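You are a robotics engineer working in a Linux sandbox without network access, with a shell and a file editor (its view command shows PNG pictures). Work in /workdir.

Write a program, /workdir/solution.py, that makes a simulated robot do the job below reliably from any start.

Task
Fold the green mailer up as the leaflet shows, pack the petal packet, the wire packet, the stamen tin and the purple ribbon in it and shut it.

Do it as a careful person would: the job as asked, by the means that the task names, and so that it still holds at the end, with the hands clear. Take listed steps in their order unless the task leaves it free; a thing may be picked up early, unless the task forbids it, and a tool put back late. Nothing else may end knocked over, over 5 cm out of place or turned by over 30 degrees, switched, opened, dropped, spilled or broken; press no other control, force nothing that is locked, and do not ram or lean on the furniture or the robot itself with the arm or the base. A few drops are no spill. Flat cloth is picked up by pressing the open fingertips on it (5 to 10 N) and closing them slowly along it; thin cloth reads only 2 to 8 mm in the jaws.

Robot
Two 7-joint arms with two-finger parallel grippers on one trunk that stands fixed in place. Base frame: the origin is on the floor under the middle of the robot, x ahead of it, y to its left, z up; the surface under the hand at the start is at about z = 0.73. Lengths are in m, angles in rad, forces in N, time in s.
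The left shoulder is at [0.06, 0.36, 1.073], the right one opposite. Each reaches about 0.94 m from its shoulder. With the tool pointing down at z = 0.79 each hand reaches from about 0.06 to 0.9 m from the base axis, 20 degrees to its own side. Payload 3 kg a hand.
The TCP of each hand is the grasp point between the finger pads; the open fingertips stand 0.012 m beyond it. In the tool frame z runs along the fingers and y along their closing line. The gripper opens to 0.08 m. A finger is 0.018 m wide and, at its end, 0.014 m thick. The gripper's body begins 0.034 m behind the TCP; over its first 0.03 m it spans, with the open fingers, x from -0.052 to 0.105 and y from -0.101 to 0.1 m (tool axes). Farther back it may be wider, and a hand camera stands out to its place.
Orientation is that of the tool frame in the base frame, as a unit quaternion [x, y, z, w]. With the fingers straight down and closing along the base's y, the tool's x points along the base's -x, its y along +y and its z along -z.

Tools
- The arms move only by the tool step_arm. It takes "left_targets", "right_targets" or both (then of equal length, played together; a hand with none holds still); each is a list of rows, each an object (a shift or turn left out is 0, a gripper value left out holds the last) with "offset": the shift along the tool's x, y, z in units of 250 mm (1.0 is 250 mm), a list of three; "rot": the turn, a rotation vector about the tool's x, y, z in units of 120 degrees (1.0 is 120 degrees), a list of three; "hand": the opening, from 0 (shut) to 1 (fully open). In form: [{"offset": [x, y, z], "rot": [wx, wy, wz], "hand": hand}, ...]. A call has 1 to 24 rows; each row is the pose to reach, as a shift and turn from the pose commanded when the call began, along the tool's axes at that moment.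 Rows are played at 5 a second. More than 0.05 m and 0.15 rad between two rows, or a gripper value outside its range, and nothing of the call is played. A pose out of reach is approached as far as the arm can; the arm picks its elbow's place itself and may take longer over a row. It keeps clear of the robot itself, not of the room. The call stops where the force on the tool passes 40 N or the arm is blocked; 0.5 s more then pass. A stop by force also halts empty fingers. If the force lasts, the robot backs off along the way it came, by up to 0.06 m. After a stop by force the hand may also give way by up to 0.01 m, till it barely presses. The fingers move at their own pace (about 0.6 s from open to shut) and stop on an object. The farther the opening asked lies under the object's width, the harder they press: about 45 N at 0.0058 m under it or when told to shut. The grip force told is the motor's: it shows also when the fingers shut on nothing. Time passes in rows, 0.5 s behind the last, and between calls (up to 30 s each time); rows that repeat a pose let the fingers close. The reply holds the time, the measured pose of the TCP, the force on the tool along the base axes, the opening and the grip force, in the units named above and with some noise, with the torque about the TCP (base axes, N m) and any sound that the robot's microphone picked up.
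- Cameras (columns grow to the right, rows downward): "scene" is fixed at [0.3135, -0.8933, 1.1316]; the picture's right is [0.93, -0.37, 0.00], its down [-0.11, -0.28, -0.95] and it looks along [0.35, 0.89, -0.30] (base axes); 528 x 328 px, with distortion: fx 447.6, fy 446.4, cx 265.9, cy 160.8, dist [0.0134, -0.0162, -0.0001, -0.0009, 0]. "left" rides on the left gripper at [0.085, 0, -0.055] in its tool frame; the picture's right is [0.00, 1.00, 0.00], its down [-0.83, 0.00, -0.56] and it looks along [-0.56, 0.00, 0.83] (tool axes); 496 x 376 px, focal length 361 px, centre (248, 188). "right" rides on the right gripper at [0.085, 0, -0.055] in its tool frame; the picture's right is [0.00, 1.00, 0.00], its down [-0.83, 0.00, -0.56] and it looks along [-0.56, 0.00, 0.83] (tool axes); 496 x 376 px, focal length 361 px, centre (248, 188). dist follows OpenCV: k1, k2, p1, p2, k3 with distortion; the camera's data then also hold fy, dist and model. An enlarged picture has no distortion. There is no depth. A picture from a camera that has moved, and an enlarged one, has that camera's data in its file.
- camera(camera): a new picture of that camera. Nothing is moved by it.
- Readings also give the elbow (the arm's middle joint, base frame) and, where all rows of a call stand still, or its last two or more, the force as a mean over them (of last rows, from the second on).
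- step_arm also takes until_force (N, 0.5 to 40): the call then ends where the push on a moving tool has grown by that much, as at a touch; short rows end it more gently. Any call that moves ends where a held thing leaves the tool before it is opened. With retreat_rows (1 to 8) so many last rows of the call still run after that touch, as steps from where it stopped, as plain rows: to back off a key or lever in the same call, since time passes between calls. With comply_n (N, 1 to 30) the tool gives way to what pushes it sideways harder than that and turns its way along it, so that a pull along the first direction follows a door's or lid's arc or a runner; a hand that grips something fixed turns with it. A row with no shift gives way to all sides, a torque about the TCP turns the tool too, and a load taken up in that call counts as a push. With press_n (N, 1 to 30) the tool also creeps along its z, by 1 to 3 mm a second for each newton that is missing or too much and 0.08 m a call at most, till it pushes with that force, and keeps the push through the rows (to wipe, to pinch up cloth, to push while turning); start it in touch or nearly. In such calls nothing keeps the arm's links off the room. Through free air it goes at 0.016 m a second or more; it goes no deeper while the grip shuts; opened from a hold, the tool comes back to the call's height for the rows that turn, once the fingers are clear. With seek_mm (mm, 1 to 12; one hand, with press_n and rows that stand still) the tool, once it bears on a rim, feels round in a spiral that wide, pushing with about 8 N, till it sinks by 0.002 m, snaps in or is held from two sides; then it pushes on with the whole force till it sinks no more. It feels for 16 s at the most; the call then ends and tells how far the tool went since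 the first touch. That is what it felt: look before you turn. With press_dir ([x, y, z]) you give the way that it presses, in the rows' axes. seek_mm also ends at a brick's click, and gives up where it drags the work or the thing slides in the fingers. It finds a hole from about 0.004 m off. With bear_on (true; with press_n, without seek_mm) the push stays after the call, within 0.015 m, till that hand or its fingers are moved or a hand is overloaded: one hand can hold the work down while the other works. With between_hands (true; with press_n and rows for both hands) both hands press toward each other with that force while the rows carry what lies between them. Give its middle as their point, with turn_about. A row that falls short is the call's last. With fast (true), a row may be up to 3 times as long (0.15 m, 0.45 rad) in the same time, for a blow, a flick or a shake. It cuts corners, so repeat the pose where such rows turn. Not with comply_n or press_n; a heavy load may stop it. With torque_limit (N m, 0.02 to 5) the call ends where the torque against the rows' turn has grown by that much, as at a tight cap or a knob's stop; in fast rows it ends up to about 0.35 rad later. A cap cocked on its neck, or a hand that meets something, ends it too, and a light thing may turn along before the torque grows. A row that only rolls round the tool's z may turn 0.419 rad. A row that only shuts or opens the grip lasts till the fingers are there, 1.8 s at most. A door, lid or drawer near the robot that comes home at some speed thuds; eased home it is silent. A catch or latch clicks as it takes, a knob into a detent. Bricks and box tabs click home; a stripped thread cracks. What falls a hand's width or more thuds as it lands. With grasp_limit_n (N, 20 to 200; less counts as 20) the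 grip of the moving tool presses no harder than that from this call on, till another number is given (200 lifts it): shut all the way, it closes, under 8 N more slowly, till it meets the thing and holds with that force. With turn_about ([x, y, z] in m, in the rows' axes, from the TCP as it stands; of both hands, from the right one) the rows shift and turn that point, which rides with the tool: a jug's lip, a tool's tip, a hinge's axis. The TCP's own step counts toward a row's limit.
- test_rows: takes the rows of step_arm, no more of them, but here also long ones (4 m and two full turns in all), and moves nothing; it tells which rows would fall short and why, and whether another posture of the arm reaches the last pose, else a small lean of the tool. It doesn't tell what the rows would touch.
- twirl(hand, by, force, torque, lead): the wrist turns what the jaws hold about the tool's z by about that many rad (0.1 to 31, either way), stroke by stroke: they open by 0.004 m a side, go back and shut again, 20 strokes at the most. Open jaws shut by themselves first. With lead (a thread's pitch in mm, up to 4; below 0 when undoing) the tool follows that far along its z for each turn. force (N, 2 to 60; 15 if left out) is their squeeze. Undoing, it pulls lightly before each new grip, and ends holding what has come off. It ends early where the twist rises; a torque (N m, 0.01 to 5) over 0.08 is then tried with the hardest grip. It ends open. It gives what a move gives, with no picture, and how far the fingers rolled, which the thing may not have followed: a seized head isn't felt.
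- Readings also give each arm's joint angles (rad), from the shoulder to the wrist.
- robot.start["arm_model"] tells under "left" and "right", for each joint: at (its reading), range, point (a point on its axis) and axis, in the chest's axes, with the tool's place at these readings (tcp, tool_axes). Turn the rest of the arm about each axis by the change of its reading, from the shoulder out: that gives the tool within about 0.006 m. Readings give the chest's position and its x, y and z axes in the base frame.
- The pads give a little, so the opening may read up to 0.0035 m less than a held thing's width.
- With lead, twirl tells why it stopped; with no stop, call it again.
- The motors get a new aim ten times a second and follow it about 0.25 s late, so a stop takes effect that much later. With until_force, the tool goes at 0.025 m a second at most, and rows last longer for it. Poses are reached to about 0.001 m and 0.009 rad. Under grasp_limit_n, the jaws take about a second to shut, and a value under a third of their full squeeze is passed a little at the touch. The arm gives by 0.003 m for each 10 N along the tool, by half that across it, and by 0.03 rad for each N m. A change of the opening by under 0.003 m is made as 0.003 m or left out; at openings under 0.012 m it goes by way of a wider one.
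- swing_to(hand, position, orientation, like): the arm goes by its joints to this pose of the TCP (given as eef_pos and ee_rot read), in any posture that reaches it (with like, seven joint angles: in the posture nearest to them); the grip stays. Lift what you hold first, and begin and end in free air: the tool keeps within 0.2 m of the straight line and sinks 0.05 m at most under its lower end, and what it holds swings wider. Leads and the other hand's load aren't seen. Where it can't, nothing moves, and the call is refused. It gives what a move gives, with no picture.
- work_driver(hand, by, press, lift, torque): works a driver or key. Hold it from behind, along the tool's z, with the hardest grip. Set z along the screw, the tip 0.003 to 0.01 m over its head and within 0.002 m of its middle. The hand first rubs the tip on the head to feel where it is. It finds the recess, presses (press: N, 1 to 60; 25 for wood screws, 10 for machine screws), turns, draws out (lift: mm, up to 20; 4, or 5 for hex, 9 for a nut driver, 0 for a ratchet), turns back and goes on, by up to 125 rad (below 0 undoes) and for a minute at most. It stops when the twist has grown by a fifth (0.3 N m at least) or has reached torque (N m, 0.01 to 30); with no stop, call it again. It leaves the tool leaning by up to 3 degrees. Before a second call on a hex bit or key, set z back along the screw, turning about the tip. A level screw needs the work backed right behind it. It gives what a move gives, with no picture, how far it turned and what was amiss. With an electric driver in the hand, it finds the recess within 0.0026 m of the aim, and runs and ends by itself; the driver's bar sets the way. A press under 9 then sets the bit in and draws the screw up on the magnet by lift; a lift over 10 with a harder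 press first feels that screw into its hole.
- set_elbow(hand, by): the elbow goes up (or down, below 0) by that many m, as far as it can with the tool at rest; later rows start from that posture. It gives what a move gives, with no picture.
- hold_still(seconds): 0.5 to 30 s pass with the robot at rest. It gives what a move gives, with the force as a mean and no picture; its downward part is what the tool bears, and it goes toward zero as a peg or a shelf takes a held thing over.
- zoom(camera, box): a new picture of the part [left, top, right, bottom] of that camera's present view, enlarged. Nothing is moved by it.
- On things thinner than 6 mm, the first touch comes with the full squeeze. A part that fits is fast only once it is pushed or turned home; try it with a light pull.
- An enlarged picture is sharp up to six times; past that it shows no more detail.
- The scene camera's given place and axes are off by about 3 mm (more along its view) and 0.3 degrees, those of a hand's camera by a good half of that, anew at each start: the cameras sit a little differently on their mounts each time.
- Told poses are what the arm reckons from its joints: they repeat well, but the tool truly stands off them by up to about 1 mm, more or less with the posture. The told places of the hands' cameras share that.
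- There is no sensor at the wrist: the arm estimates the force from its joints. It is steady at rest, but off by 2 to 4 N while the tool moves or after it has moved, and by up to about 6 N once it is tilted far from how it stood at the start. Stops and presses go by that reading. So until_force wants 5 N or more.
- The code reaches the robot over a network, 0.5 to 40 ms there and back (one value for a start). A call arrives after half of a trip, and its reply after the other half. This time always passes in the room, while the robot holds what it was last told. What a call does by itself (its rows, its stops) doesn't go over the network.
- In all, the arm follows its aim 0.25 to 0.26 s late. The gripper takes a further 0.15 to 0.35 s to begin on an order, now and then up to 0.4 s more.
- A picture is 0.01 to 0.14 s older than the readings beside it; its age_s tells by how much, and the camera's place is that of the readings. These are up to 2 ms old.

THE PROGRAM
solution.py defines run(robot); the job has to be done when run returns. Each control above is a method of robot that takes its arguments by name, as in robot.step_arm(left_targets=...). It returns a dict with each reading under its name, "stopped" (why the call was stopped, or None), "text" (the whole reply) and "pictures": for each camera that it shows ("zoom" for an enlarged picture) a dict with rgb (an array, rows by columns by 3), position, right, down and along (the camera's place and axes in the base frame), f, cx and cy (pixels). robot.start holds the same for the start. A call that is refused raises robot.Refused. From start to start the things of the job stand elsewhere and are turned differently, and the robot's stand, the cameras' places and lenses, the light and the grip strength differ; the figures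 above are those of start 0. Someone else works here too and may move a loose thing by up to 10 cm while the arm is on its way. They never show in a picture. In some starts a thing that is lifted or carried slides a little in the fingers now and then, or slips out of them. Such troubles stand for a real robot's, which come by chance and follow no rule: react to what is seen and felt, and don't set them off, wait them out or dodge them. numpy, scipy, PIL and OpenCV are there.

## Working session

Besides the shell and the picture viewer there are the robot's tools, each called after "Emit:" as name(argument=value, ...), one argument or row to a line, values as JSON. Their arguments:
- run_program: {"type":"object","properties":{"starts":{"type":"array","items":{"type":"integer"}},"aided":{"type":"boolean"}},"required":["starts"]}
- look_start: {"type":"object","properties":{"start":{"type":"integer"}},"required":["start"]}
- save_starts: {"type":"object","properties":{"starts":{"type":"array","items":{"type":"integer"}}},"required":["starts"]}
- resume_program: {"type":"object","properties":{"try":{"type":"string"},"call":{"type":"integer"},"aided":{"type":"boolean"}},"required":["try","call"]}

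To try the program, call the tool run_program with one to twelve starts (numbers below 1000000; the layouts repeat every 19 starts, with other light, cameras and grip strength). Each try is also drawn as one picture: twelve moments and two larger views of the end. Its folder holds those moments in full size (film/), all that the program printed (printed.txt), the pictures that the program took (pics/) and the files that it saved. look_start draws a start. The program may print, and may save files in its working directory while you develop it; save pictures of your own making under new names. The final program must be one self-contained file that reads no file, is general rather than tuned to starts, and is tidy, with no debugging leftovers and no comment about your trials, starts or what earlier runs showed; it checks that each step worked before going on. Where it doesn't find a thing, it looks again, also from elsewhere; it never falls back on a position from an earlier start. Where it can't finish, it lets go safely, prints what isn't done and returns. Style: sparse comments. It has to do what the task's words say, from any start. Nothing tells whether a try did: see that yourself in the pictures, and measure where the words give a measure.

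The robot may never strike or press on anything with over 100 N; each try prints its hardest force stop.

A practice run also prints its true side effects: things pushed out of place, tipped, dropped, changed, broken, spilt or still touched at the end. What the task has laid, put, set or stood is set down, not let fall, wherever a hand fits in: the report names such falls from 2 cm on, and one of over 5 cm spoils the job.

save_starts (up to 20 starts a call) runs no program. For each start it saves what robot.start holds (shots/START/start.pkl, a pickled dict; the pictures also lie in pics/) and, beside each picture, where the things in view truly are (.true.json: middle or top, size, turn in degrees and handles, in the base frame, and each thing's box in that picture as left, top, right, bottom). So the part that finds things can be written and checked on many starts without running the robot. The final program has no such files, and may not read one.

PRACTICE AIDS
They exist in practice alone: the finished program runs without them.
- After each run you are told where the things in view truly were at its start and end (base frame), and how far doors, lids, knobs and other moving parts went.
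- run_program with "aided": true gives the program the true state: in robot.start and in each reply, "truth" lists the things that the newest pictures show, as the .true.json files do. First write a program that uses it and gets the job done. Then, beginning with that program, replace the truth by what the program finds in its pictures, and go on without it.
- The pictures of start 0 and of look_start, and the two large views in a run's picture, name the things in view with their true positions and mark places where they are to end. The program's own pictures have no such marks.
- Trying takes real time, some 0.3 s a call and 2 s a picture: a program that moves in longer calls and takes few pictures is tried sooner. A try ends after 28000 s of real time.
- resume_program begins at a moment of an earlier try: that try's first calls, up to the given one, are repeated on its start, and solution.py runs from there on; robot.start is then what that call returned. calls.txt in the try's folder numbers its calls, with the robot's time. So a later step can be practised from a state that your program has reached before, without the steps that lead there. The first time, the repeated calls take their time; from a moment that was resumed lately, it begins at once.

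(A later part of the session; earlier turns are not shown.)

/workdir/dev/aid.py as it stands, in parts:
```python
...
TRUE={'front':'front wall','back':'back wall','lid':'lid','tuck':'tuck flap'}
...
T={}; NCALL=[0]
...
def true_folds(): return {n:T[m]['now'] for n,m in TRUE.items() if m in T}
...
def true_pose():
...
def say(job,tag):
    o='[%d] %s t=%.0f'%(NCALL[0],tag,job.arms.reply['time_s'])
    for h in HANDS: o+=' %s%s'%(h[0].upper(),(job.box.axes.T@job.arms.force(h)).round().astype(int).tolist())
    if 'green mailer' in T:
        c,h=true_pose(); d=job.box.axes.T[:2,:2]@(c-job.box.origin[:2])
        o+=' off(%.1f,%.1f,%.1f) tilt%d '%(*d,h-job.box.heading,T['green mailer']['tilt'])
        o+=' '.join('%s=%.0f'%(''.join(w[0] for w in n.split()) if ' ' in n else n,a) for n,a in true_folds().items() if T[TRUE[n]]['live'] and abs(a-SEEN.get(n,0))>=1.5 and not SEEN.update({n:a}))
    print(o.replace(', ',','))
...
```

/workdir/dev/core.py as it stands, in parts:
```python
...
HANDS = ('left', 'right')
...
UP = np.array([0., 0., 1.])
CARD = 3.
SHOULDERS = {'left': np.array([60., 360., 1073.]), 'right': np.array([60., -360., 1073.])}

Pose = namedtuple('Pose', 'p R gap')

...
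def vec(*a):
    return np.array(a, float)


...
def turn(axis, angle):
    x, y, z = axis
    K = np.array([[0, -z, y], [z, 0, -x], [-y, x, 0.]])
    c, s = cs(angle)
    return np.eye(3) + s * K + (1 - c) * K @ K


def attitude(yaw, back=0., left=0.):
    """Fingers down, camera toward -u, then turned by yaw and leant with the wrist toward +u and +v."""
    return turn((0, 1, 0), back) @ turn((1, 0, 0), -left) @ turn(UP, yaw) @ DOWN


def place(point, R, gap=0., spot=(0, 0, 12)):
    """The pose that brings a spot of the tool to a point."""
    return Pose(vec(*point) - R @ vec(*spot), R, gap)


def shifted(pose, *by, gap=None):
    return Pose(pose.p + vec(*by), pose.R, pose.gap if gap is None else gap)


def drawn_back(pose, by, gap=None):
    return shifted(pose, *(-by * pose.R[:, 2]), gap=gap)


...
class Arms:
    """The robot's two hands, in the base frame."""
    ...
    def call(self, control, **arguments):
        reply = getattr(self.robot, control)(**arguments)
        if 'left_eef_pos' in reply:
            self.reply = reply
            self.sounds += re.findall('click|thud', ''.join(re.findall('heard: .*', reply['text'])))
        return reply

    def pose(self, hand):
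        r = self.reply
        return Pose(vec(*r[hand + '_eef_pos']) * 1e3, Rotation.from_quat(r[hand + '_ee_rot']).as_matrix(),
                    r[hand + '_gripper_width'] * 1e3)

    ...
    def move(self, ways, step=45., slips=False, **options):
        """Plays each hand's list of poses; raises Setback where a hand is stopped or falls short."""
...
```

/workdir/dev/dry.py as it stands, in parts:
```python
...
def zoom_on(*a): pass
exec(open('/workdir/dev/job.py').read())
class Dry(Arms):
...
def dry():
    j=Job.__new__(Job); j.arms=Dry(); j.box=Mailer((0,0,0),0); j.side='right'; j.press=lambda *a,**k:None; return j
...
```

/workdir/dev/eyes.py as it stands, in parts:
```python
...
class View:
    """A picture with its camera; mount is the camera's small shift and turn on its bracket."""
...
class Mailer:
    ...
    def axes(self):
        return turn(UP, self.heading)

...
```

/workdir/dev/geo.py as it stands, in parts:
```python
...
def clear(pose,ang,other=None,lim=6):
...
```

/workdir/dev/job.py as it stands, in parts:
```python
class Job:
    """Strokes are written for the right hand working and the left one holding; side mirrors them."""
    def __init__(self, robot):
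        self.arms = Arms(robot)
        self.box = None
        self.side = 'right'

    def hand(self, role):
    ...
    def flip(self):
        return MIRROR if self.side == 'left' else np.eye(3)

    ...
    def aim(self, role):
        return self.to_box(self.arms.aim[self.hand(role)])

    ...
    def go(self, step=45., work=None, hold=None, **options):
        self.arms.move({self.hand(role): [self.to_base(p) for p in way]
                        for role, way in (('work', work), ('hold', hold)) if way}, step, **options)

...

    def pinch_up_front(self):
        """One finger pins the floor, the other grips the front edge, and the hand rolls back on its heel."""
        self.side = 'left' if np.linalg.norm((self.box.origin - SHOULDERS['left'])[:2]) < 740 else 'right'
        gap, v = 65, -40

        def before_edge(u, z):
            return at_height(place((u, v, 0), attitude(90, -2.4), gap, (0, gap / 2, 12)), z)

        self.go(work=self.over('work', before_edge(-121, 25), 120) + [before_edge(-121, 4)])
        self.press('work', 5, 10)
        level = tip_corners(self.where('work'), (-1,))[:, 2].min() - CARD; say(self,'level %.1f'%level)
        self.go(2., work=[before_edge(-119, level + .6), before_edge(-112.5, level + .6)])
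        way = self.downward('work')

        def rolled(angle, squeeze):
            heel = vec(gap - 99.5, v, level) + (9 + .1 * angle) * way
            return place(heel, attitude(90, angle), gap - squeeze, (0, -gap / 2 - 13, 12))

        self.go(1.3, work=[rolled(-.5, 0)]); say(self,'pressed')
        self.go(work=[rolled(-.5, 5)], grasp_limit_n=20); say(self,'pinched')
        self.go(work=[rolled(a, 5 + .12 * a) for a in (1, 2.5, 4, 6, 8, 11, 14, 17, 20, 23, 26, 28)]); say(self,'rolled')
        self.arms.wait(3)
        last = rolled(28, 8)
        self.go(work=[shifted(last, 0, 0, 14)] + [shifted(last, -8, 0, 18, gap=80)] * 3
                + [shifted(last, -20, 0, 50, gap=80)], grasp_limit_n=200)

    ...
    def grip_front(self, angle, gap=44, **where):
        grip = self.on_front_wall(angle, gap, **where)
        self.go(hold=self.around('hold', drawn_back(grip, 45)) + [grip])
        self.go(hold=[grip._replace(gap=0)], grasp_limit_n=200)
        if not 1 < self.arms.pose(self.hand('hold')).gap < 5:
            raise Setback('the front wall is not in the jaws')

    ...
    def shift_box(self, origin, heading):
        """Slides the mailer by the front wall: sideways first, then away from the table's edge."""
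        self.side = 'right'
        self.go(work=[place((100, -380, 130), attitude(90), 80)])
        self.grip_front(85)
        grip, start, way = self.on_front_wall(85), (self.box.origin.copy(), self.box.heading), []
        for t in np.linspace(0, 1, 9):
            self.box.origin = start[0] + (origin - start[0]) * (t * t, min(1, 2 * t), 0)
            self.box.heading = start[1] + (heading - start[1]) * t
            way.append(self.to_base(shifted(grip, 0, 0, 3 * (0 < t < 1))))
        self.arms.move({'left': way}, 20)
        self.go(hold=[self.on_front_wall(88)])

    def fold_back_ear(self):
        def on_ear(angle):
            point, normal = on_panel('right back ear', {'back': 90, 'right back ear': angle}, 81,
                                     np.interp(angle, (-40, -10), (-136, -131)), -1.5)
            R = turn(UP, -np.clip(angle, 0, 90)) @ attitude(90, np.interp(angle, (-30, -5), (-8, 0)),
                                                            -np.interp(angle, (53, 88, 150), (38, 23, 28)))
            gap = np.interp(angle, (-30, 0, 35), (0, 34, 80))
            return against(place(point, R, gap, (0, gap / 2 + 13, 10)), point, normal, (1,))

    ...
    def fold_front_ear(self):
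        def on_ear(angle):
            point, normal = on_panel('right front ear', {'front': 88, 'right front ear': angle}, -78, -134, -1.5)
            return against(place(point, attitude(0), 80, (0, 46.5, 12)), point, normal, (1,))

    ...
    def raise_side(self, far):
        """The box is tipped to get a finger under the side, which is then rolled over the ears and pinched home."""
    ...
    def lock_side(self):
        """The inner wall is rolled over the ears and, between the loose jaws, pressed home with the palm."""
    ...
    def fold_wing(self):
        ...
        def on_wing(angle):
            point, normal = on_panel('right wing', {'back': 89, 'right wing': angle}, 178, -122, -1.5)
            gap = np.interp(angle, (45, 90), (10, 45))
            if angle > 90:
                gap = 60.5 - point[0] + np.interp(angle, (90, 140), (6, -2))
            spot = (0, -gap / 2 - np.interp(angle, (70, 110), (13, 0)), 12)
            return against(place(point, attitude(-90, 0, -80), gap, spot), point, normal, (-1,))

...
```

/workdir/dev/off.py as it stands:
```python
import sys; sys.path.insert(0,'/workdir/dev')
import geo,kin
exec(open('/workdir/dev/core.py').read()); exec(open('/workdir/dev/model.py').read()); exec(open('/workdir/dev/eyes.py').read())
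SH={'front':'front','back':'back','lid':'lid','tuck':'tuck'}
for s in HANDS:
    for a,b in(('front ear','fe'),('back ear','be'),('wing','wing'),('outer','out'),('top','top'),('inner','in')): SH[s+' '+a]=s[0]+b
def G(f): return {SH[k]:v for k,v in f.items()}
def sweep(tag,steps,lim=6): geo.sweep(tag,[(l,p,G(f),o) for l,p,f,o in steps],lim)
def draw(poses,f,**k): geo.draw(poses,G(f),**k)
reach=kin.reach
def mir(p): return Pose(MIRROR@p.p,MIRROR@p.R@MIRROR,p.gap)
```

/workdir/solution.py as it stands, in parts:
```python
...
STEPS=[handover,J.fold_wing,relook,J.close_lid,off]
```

View /tmp/s.png

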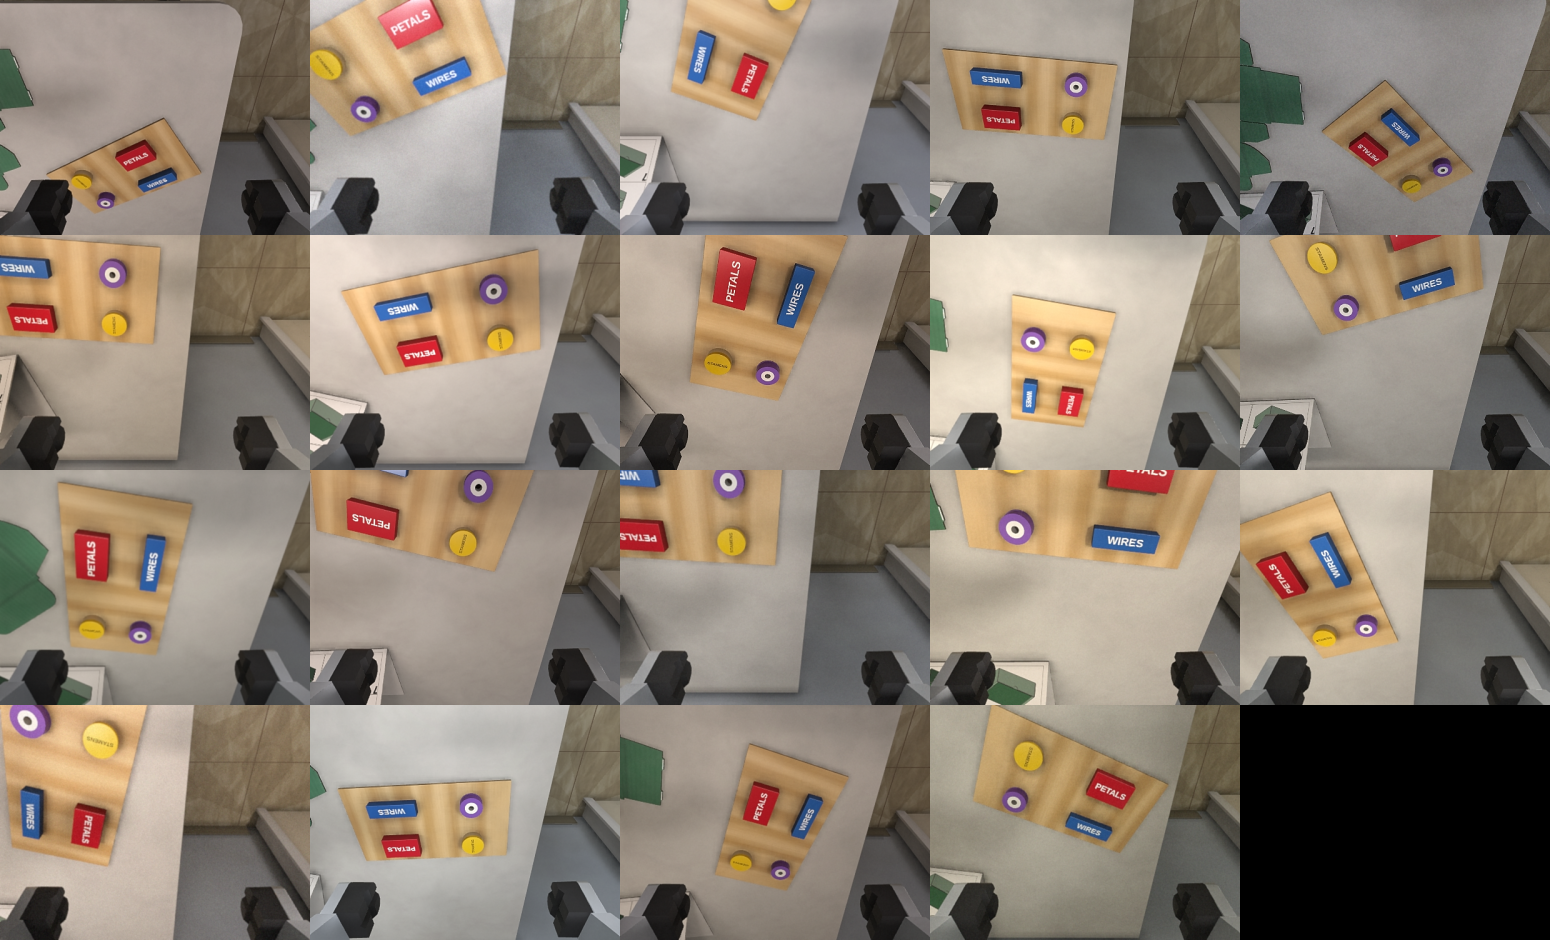

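```bash
cd /workdir; ls runs/056_start0/pics | head; for f in $(ls runs/056_start0/pics/*.json | head -3); do echo $f; cat $f | tr -d ' \n' | head -c 600; echo; done; cat start0/pics/000_left.json | tr -d ' \n'; echo; python3 - <<'E'
import pickle,numpy as np
for s in range(19):
    d=pickle.load(open('/workdir/shots/%d/start.pkl'%s,'rb'))
    print(s,np.round(d['left_eef_pos'],2),np.round(d['right_eef_pos'],2),np.round(d['left_ee_rot'],2),d['pictures']['left']['f'],d['pictures']['left']['rgb'].shape,np.round(d['pictures']['scene']['position'],2), np.round(d['chest position'],3))
print(d.keys())
E
```

```text
265_zoom.json
265_zoom.png
266_scene.json
266_scene.png
276_zoom.json
276_zoom.png
286_zoom.json
286_zoom.png
287_zoom.json
287_zoom.png
runs/056_start0/pics/265_zoom.json
{"position":[0.3135,-0.8933,1.1316],"right":[0.9302,-0.3671,0.0],"down":[-0.1114,-0.2823,-0.9528],"along":[0.3498,0.8863,-0.3035],"f":965.5,"cx":309.8,"cy":8.1,"age_s":0.04}
runs/056_start0/pics/266_scene.json
{"position":[0.3135,-0.8933,1.1316],"right":[0.9302,-0.3671,0.0],"down":[-0.1114,-0.2823,-0.9528],"along":[0.3498,0.8863,-0.3035],"f":447.6,"cx":265.9,"cy":160.8,"fy":446.4,"dist":[0.0134,-0.0162,-0.0001,-0.0009,0],"model":"radial","age_s":0.026}
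runs/056_start0/pics/276_zoom.json
{"position":[0.3135,-0.8933,1.1316],"right":[0.9302,-0.3671,0.0],"down":[-0.1114,-0.2823,-0.9528],"along":[0.3498,0.8863,-0.3035],"f":965.5,"cx":312.0,"cy":8.1,"age_s":0.022}
{"position":[0.351,0.2771,1.076],"right":[-0.002,1.0,0.0008],"down":[0.8264,0.0012,0.5631],"along":[0.5631,0.0018,-0.8264],"f":360.7,"cx":248.0,"cy":188.0,"age_s":0.054}
0 [0.44 0.28 1.02] [ 0.64 -0.26  1.02] [0. 1. 0. 0.] 360.7 (376, 496, 3) [ 0.31 -0.89  1.13] [0.    0.    1.073]
1 [0.54 0.29 1.  ] [ 0.56 -0.16  0.98] [0. 1. 0. 0.] 360.7 (376, 496, 3) [ 0.15 -0.79  1.21] [-0.    -0.     1.073]
2 [0.55 0.27 1.06] [ 0.51 -0.16  1.06] [-0.  1.  0.  0.] 360.7 (376, 496, 3) [ 0.23 -1.23  1.19] [-0.     0.     1.073]
3 [0.57 0.28 1.06] [ 0.58 -0.26  0.99] [-0.  1.  0. -0.] 360.7 (376, 496, 3) [0.41 0.79 1.09] [-0.    -0.     1.073]
4 [0.46 0.29 1.03] [ 0.66 -0.17  1.  ] [-0.  1.  0.  0.] 360.7 (376, 496, 3) [0.24 0.9  1.07] [-0.    -0.     1.073]
5 [0.5  0.39 1.04] [ 0.62 -0.19  0.98] [-0.  1.  0.  0.] 360.7 (376, 496, 3) [0.06 0.8  1.23] [-0.     0.     1.073]
6 [0.52 0.34 1.02] [ 0.41 -0.06  1.07] [0. 1. 0. 0.] 360.7 (376, 496, 3) [0.15 1.23 1.25] [0.    0.    1.073]
7 [0.59 0.24 0.99] [ 0.48 -0.22  0.97] [0. 1. 0. 0.] 360.7 (376, 496, 3) [ 0.41 -0.9   1.25] [0.    0.    1.073]
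8 [0.47 0.28 1.02] [ 0.57 -0.18  0.99] [0. 1. 0. 0.] 360.7 (376, 496, 3) [0.13 0.71 1.11] [-0.     0.     1.073]
9 [0.57 0.23 1.05] [ 0.56 -0.22  1.02] [-0.  1.  0.  0.] 360.7 (376, 496, 3) [0.13 1.05 1.37] [ 0.    -0.     1.073]
10 [0.52 0.16 0.98] [ 0.51 -0.31  1.01] [0. 1. 0. 0.] 360.7 (376, 496, 3) [0.35 0.67 1.23] [-0.    -0.     1.073]
11 [0.55 0.26 1.03] [ 0.57 -0.22  0.98] [0. 1. 0. 0.] 360.7 (376, 496, 3) [0.04 0.69 1.13] [ 0.    -0.     1.073]
12 [0.6  0.29 1.02] [ 0.53 -0.23  1.05] [-0.  1. -0. -0.] 360.7 (376, 496, 3) [ 0.07 -1.22  1.23] [-0.    -0.     1.073]
13 [0.45 0.28 0.97] [ 0.41 -0.06  1.06] [0. 1. 0. 0.] 360.7 (376, 496, 3) [ 0.39 -0.74  1.16] [-0.     0.     1.073]
14 [0.52 0.26 1.  ] [ 0.59 -0.19  0.97] [-0.  1.  0.  0.] 360.7 (376, 496, 3) [ 0.28 -1.01  1.09] [0.    0.    1.073]
15 [0.55 0.31 0.98] [ 0.63 -0.25  0.98] [0. 1. 0. 0.] 360.7 (376, 496, 3) [ 0.19 -1.11  1.38] [-0.    -0.     1.073]
16 [0.63 0.2  1.03] [ 0.5  -0.16  1.02] [-0.  1.  0.  0.] 360.7 (376, 496, 3) [ 0.03 -1.15  1.31] [-0.     0.     1.073]
17 [0.51 0.23 1.03] [ 0.61 -0.23  0.97] [0. 1. 0. 0.] 360.7 (376, 496, 3) [ 0.31 -0.84  1.2 ] [-0.     0.     1.073]
18 [0.52 0.25 1.04] [ 0.5  -0.17  1.03] [ 0.  1.  0. -0.] 360.7 (376, 496, 3) [ 0.28 -0.81  1.24] [ 0.    -0.     1.073]
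dict_keys(['stopped', 'text', 'time_s', 'left_eef_pos', 'left_ee_rot', 'left_contact_force', 'left_wrist_torque', 'left_gripper_width', 'left_finger_force', 'left_joint angles', 'left_elbow', 'right_eef_pos', 'right_ee_rot', 'right_contact_force', 'right_wrist_torque', 'right_gripper_width', 'right_finger_force', 'right_joint angles', 'right_elbow', 'chest position', 'chest axes', 'pictures', 'arm_model'])
```

```bash
cd /workdir; python3 - <<'E'
import re
s=open('dev/core.py').read()
s=s.replace("CARD = 3.\n","CARD = 3.\nTABLE = 730.\nCAMERA = (85, 0, -55)\n")
open('dev/core.py','w').write(s)
s=open('dev/job.py').read()
s=s.replace("""        self.box = None
        self.side = 'right'
""","""        self.box = Mailer((480, -180, TABLE), 0)
        self.mounts = {hand: np.zeros(6) for hand in HANDS}
        self.side = 'right'
""")
s=s.replace("""    def pinch_up_front(self):""","""    def view(self, hand):
        return View(self.arms.call('camera', camera=hand)['pictures'][hand], self.mounts[hand])

    def watching(self, hand):
        \"\"\"The pose from which a hand sees the whole mailer from its own side.\"\"\"
        s, (x, y, _) = 1 if hand == 'left' else -1, self.box.origin
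        return place((np.clip(x + 40, 440, 620), y + 340 * s, TABLE + 330), attitude(-90 * s, 0, 16.5 * s), 80, CAMERA)

    def stand_by(self, *hands):
        self.arms.move({h: [shifted(self.arms.aim[h], 0, 0, max(0, TABLE + 250 - self.arms.aim[h].p[2]))]
                        + [self.watching(h)] * 2 for h in hands})

    def pinch_up_front(self):""",1)
s=s.replace("""        self.go(work=[place((100, -380, 130), attitude(90), 80)])
        self.grip_front(85)""","""        self.grip_front(85)""")
s=re.sub(r"; say\(self,'[^']*'(%[^\n]*)?\)\n","\n",s)
open('dev/job.py','w').write(s)
E
grep -n "say\|zoom_on" dev/job.py
cat > /tmp/t1.py <<'E'
exec(open('/workdir/dev/dry.py').read())
j=dry(); j.box=Mailer((520,-235,730),0)
for h in HANDS: j.arms.aim[h]=j.watching(h)
calls=[]
_m=Dry.move
def mv(s,ways,step=45.,**k):
    s.log=[]; _m(s,ways,step,**k); calls.append(s.log)
Dry.move=mv
def loc(p): return Pose(p.p-j.box.origin,p.R,p.gap)
def check(tag,logs,f):
    for n,log in logs:
        for h in log[0][1]:
            o=HANDS[h=='left']
            geo.MIRRORED[0]=h=='left'
            st=[(i,loc(a[h]),f,None) for i,(a,_) in enumerate(log)]
            sweep('%s#%d %s(%d)'%(tag,n,h,len(log)),st,8)
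def stage(tag,fn,before,after,first=1,free=HANDS,last=0):
    calls.clear(); j.box.folds=dict(dict.fromkeys(j.box.folds,0),**before); fn()
    check(tag+' in',list(enumerate(calls))[:first],before)
    if last: check(tag+' end',list(enumerate(calls))[-last:],after)
    calls.clear(); j.stand_by(*free); check(tag+' out',list(enumerate(calls)),after)
def both(**k): return {s+' '+n.replace('_',' '):a for n,a in k.items() for s in HANDS}
f1=dict(front=80); f2=dict(front=70,back=50); f3=dict(front=86,back=50); f4=dict(front=86,back=90,**both(back_ear=-25))
stage('of1',j.overfold_front,dict(front=13),f1,2)
stage('crease',j.crease_back,f1,f2,2)
stage('of2',j.overfold_front,f2,f3,2)
stage('ob',j.overfold_back,f3,f4,1)
j.side='right'
stage('grip',lambda:j.grip_front(85),f4,f4,1,['right'])
f5=dict(f4,**{'right back ear':90}); f6=dict(f5,**{'right front ear':90})
stage('be',j.fold_back_ear,f4,f5,1,['right'])
stage('fe',j.fold_front_ear,f5,f6,1,['right'])
stage('rel',j.release_front,f6,f6,0,HANDS,1)
j.grip_front(88)
f7=dict(front=88,back=90,**both(back_ear=90,front_ear=90)); f8=dict(f7,**both(outer=90,top=90,inner=90))
stage('side',lambda:(j.raise_side(220),j.lock_side()),f7,f8,1,['right'])
stage('rel',j.release_front,f8,f8,0,HANDS,1)
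stage('grip2',lambda:j.grip_front(89,24,v=36,lean=41),f8,f8,1,['right'])
f9=dict(f8,tuck=53)
stage('tuck',j.fold_tuck,f8,f9,1,['right'])
f10=dict(f9,**{'right wing':92})
stage('wing',j.fold_wing,f9,f10,1,['right'])
E
python3 /tmp/t1.py
```

```text
355:            if seq[-1] in (62,71): zoom_on(self)
of1 in#0 left(11): 
of1 in#1 right(14): 
of1 out#0 left(18): 
of1 out#0 right(18): 
crease in#0 right(14): 
crease in#1 left(13): body/front 6.0@12[12..12]
crease out#0 left(16): 
crease out#0 right(16): 
of2 in#0 left(10): 
of2 in#1 right(14): 
of2 out#0 left(18): 
of2 out#0 right(18): 
ob in#0 right(14): 
ob in#0 left(14): 
ob out#0 left(8): 
ob out#0 right(8): 
grip in#0 left(13): body/front 6.0@12[12..12]
grip out#0 right(3): 
be in#0 right(9): box/rwing 7.9@7[7..8]; tip+/rbe 7.8@7[7..8]; fl+/rbe 0.3@8[8..8]
be out#0 right(14): 
fe in#0 right(15): 
fe out#0 right(17): 
rel end#1 left(2): 
rel out#0 left(10): 
rel out#0 right(10): 
side in#0 right(15): 
side out#0 right(17): 
rel end#1 left(2): 
rel out#0 left(10): 
rel out#0 right(10): 
grip2 in#0 left(13): body/front 4.7@12[12..12]
grip2 out#0 right(3): 
tuck in#0 right(7): 
tuck out#0 right(7): 
wing in#0 right(29): 
wing out#0 right(28): 
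```

```bash
cd /workdir; sed -i '/zoom_on(self)/d' dev/job.py; cat >> dev/aid.py <<'E'
JOB=[]
_move=Arms.move
def _logged(self,ways,*a,**k):
    import sys
    f=sys._getframe(1); names=[]
    while f and len(names)<2:
        if f.f_code.co_name not in('go','_logged','<lambda>'): names.append(f.f_code.co_name)
        f=f.f_back
    try: _move(self,ways,*a,**k)
    finally:
        if JOB and names[0] not in('stand_by',): say(JOB[0],'  '+names[0])
Arms.move=_logged
NS=[0]
def dump(job,tag,pics):
    NS[0]+=1; c,h=true_pose() if 'green mailer' in T else (None,None)
    pickle.dump(dict(tag=tag,pics=pics,pose=(c,h),folds=true_folds(),live={n:T[m]['live'] for n,m in TRUE.items() if m in T},
        things={n:t for n,t in T.items() if 'packet' in n or 'tin' in n or 'ribbon' in n},est=(job.box.origin.copy(),job.box.heading,dict(job.box.folds))),open('snap%02d.pkl'%NS[0],'wb'))
def shoot(job,h): return (h,job.arms.call('camera',camera=h)['pictures'][h])
def zshoot(job,h,X,size):
    P=job.arms.pose(h); X=job.box.origin+job.box.axes@job.flip()@vec(*X)
    d=P.R.T@(X-P.p)-vec(85,0,-55); z=d@vec(-.56,0,.83)
    x=361*d[1]/z+248; y=361*(d@vec(-.83,0,-.56))/z+188; w=min(361*size/z/2,246)
    x=np.clip(x,w,496-w); y=np.clip(y,w*.75,376-w*.75)
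    return (h,job.arms.call('zoom',camera=h,box=[int(k) for k in(x-w,y-w*.75,x+w,y+w*.75)])['pictures']['zoom'])
def adopt_truth(job):
    c,h=true_pose(); job.box.origin[:2]=c; job.box.heading=h; job.box.folds.update(true_folds())
E
cat > dev/main.py <<'E'
def run(robot):
    job=Job(robot); job.arms.call('camera',camera='scene'); adopt_truth(job); JOB.append(job)
    try:
        for s in STEPS:
            if type(s)==str: job.side=s; continue
            s(job); say(job,'== '+s.__name__)
    except Setback as e:
        say(job,'SETBACK %s'%e)
        for h in HANDS+('scene',): shoot(job,h)
def snap(j):
    j.stand_by(*HANDS); p=[shoot(j,h) for h in HANDS]; dump(j,'both',p); adopt_truth(j)
def snap1(j):
    j.stand_by(j.side); p=[shoot(j,j.side),zshoot(j,j.side,(0,-100,40),240)]; dump(j,'one',p); j.box.folds.update(true_folds())
def calib(j):
    j.stand_by(*HANDS); p=[shoot(j,h) for h in HANDS]; o=j.box.origin
    far=o[0]>500
    end=place(o+((-110,0,260) if far else (190,0,300)),attitude(0 if far else 180),80,(0,0,0))
    j.arms.move({'right':[end]*3,'left':[place((520,220,1060),attitude(0),80,(0,0,0))]*3}); p+=[shoot(j,'right'),shoot(j,'left')]
    side=place((max(o[0]+40,440),o[1]-200,990),attitude(90),80,(0,0,0))
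    j.arms.move({'right':[side]*3,'left':[place((max(o[0]-60,400),o[1]+200,990),attitude(-50),80,(0,0,0))]*3}); p+=[shoot(j,'right'),shoot(j,'left')]
    dump(j,'calib',p); adopt_truth(j)
def items(j):
    for n in('petal packet','wire packet','stamen tin','purple ribbon'):
        if n not in T: continue
        c=vec(*T[n]['centre'])*1e3; d=c-SHOULDERS['left']; az=np.degrees(np.arctan2(d[1],d[0]))
        R=turn(UP,az)@attitude(0,-15); P=drawn_back(place(c+(0,0,-1),R,80),70)
        j.arms.move({'left':[shifted(P,0,0,60)]+[P]*3}); dump(j,n,[shoot(j,'left')])
def shift(j): j.shift_box(vec(535,-250,730),0)
def side1(j): j.raise_side(220)
def side2(j): j.raise_side(97.5)
def grip(j): j.grip_front(88)
J=Job
E
dev/b "calib,J.pinch_up_front,snap,J.overfold_front,snap,J.crease_back,snap,J.overfold_front,snap,J.overfold_back,snap,shift,snap1,J.fold_back_ear,J.fold_front_ear,snap1,J.release_front,snap,'left',grip,J.fold_back_ear,snap1,J.fold_front_ear,snap1,side1,J.lock_side,snap1,J.release_front,snap,'right',grip,side2,J.lock_side,J.release_front,snap,items"
```

```text
(no output)
```

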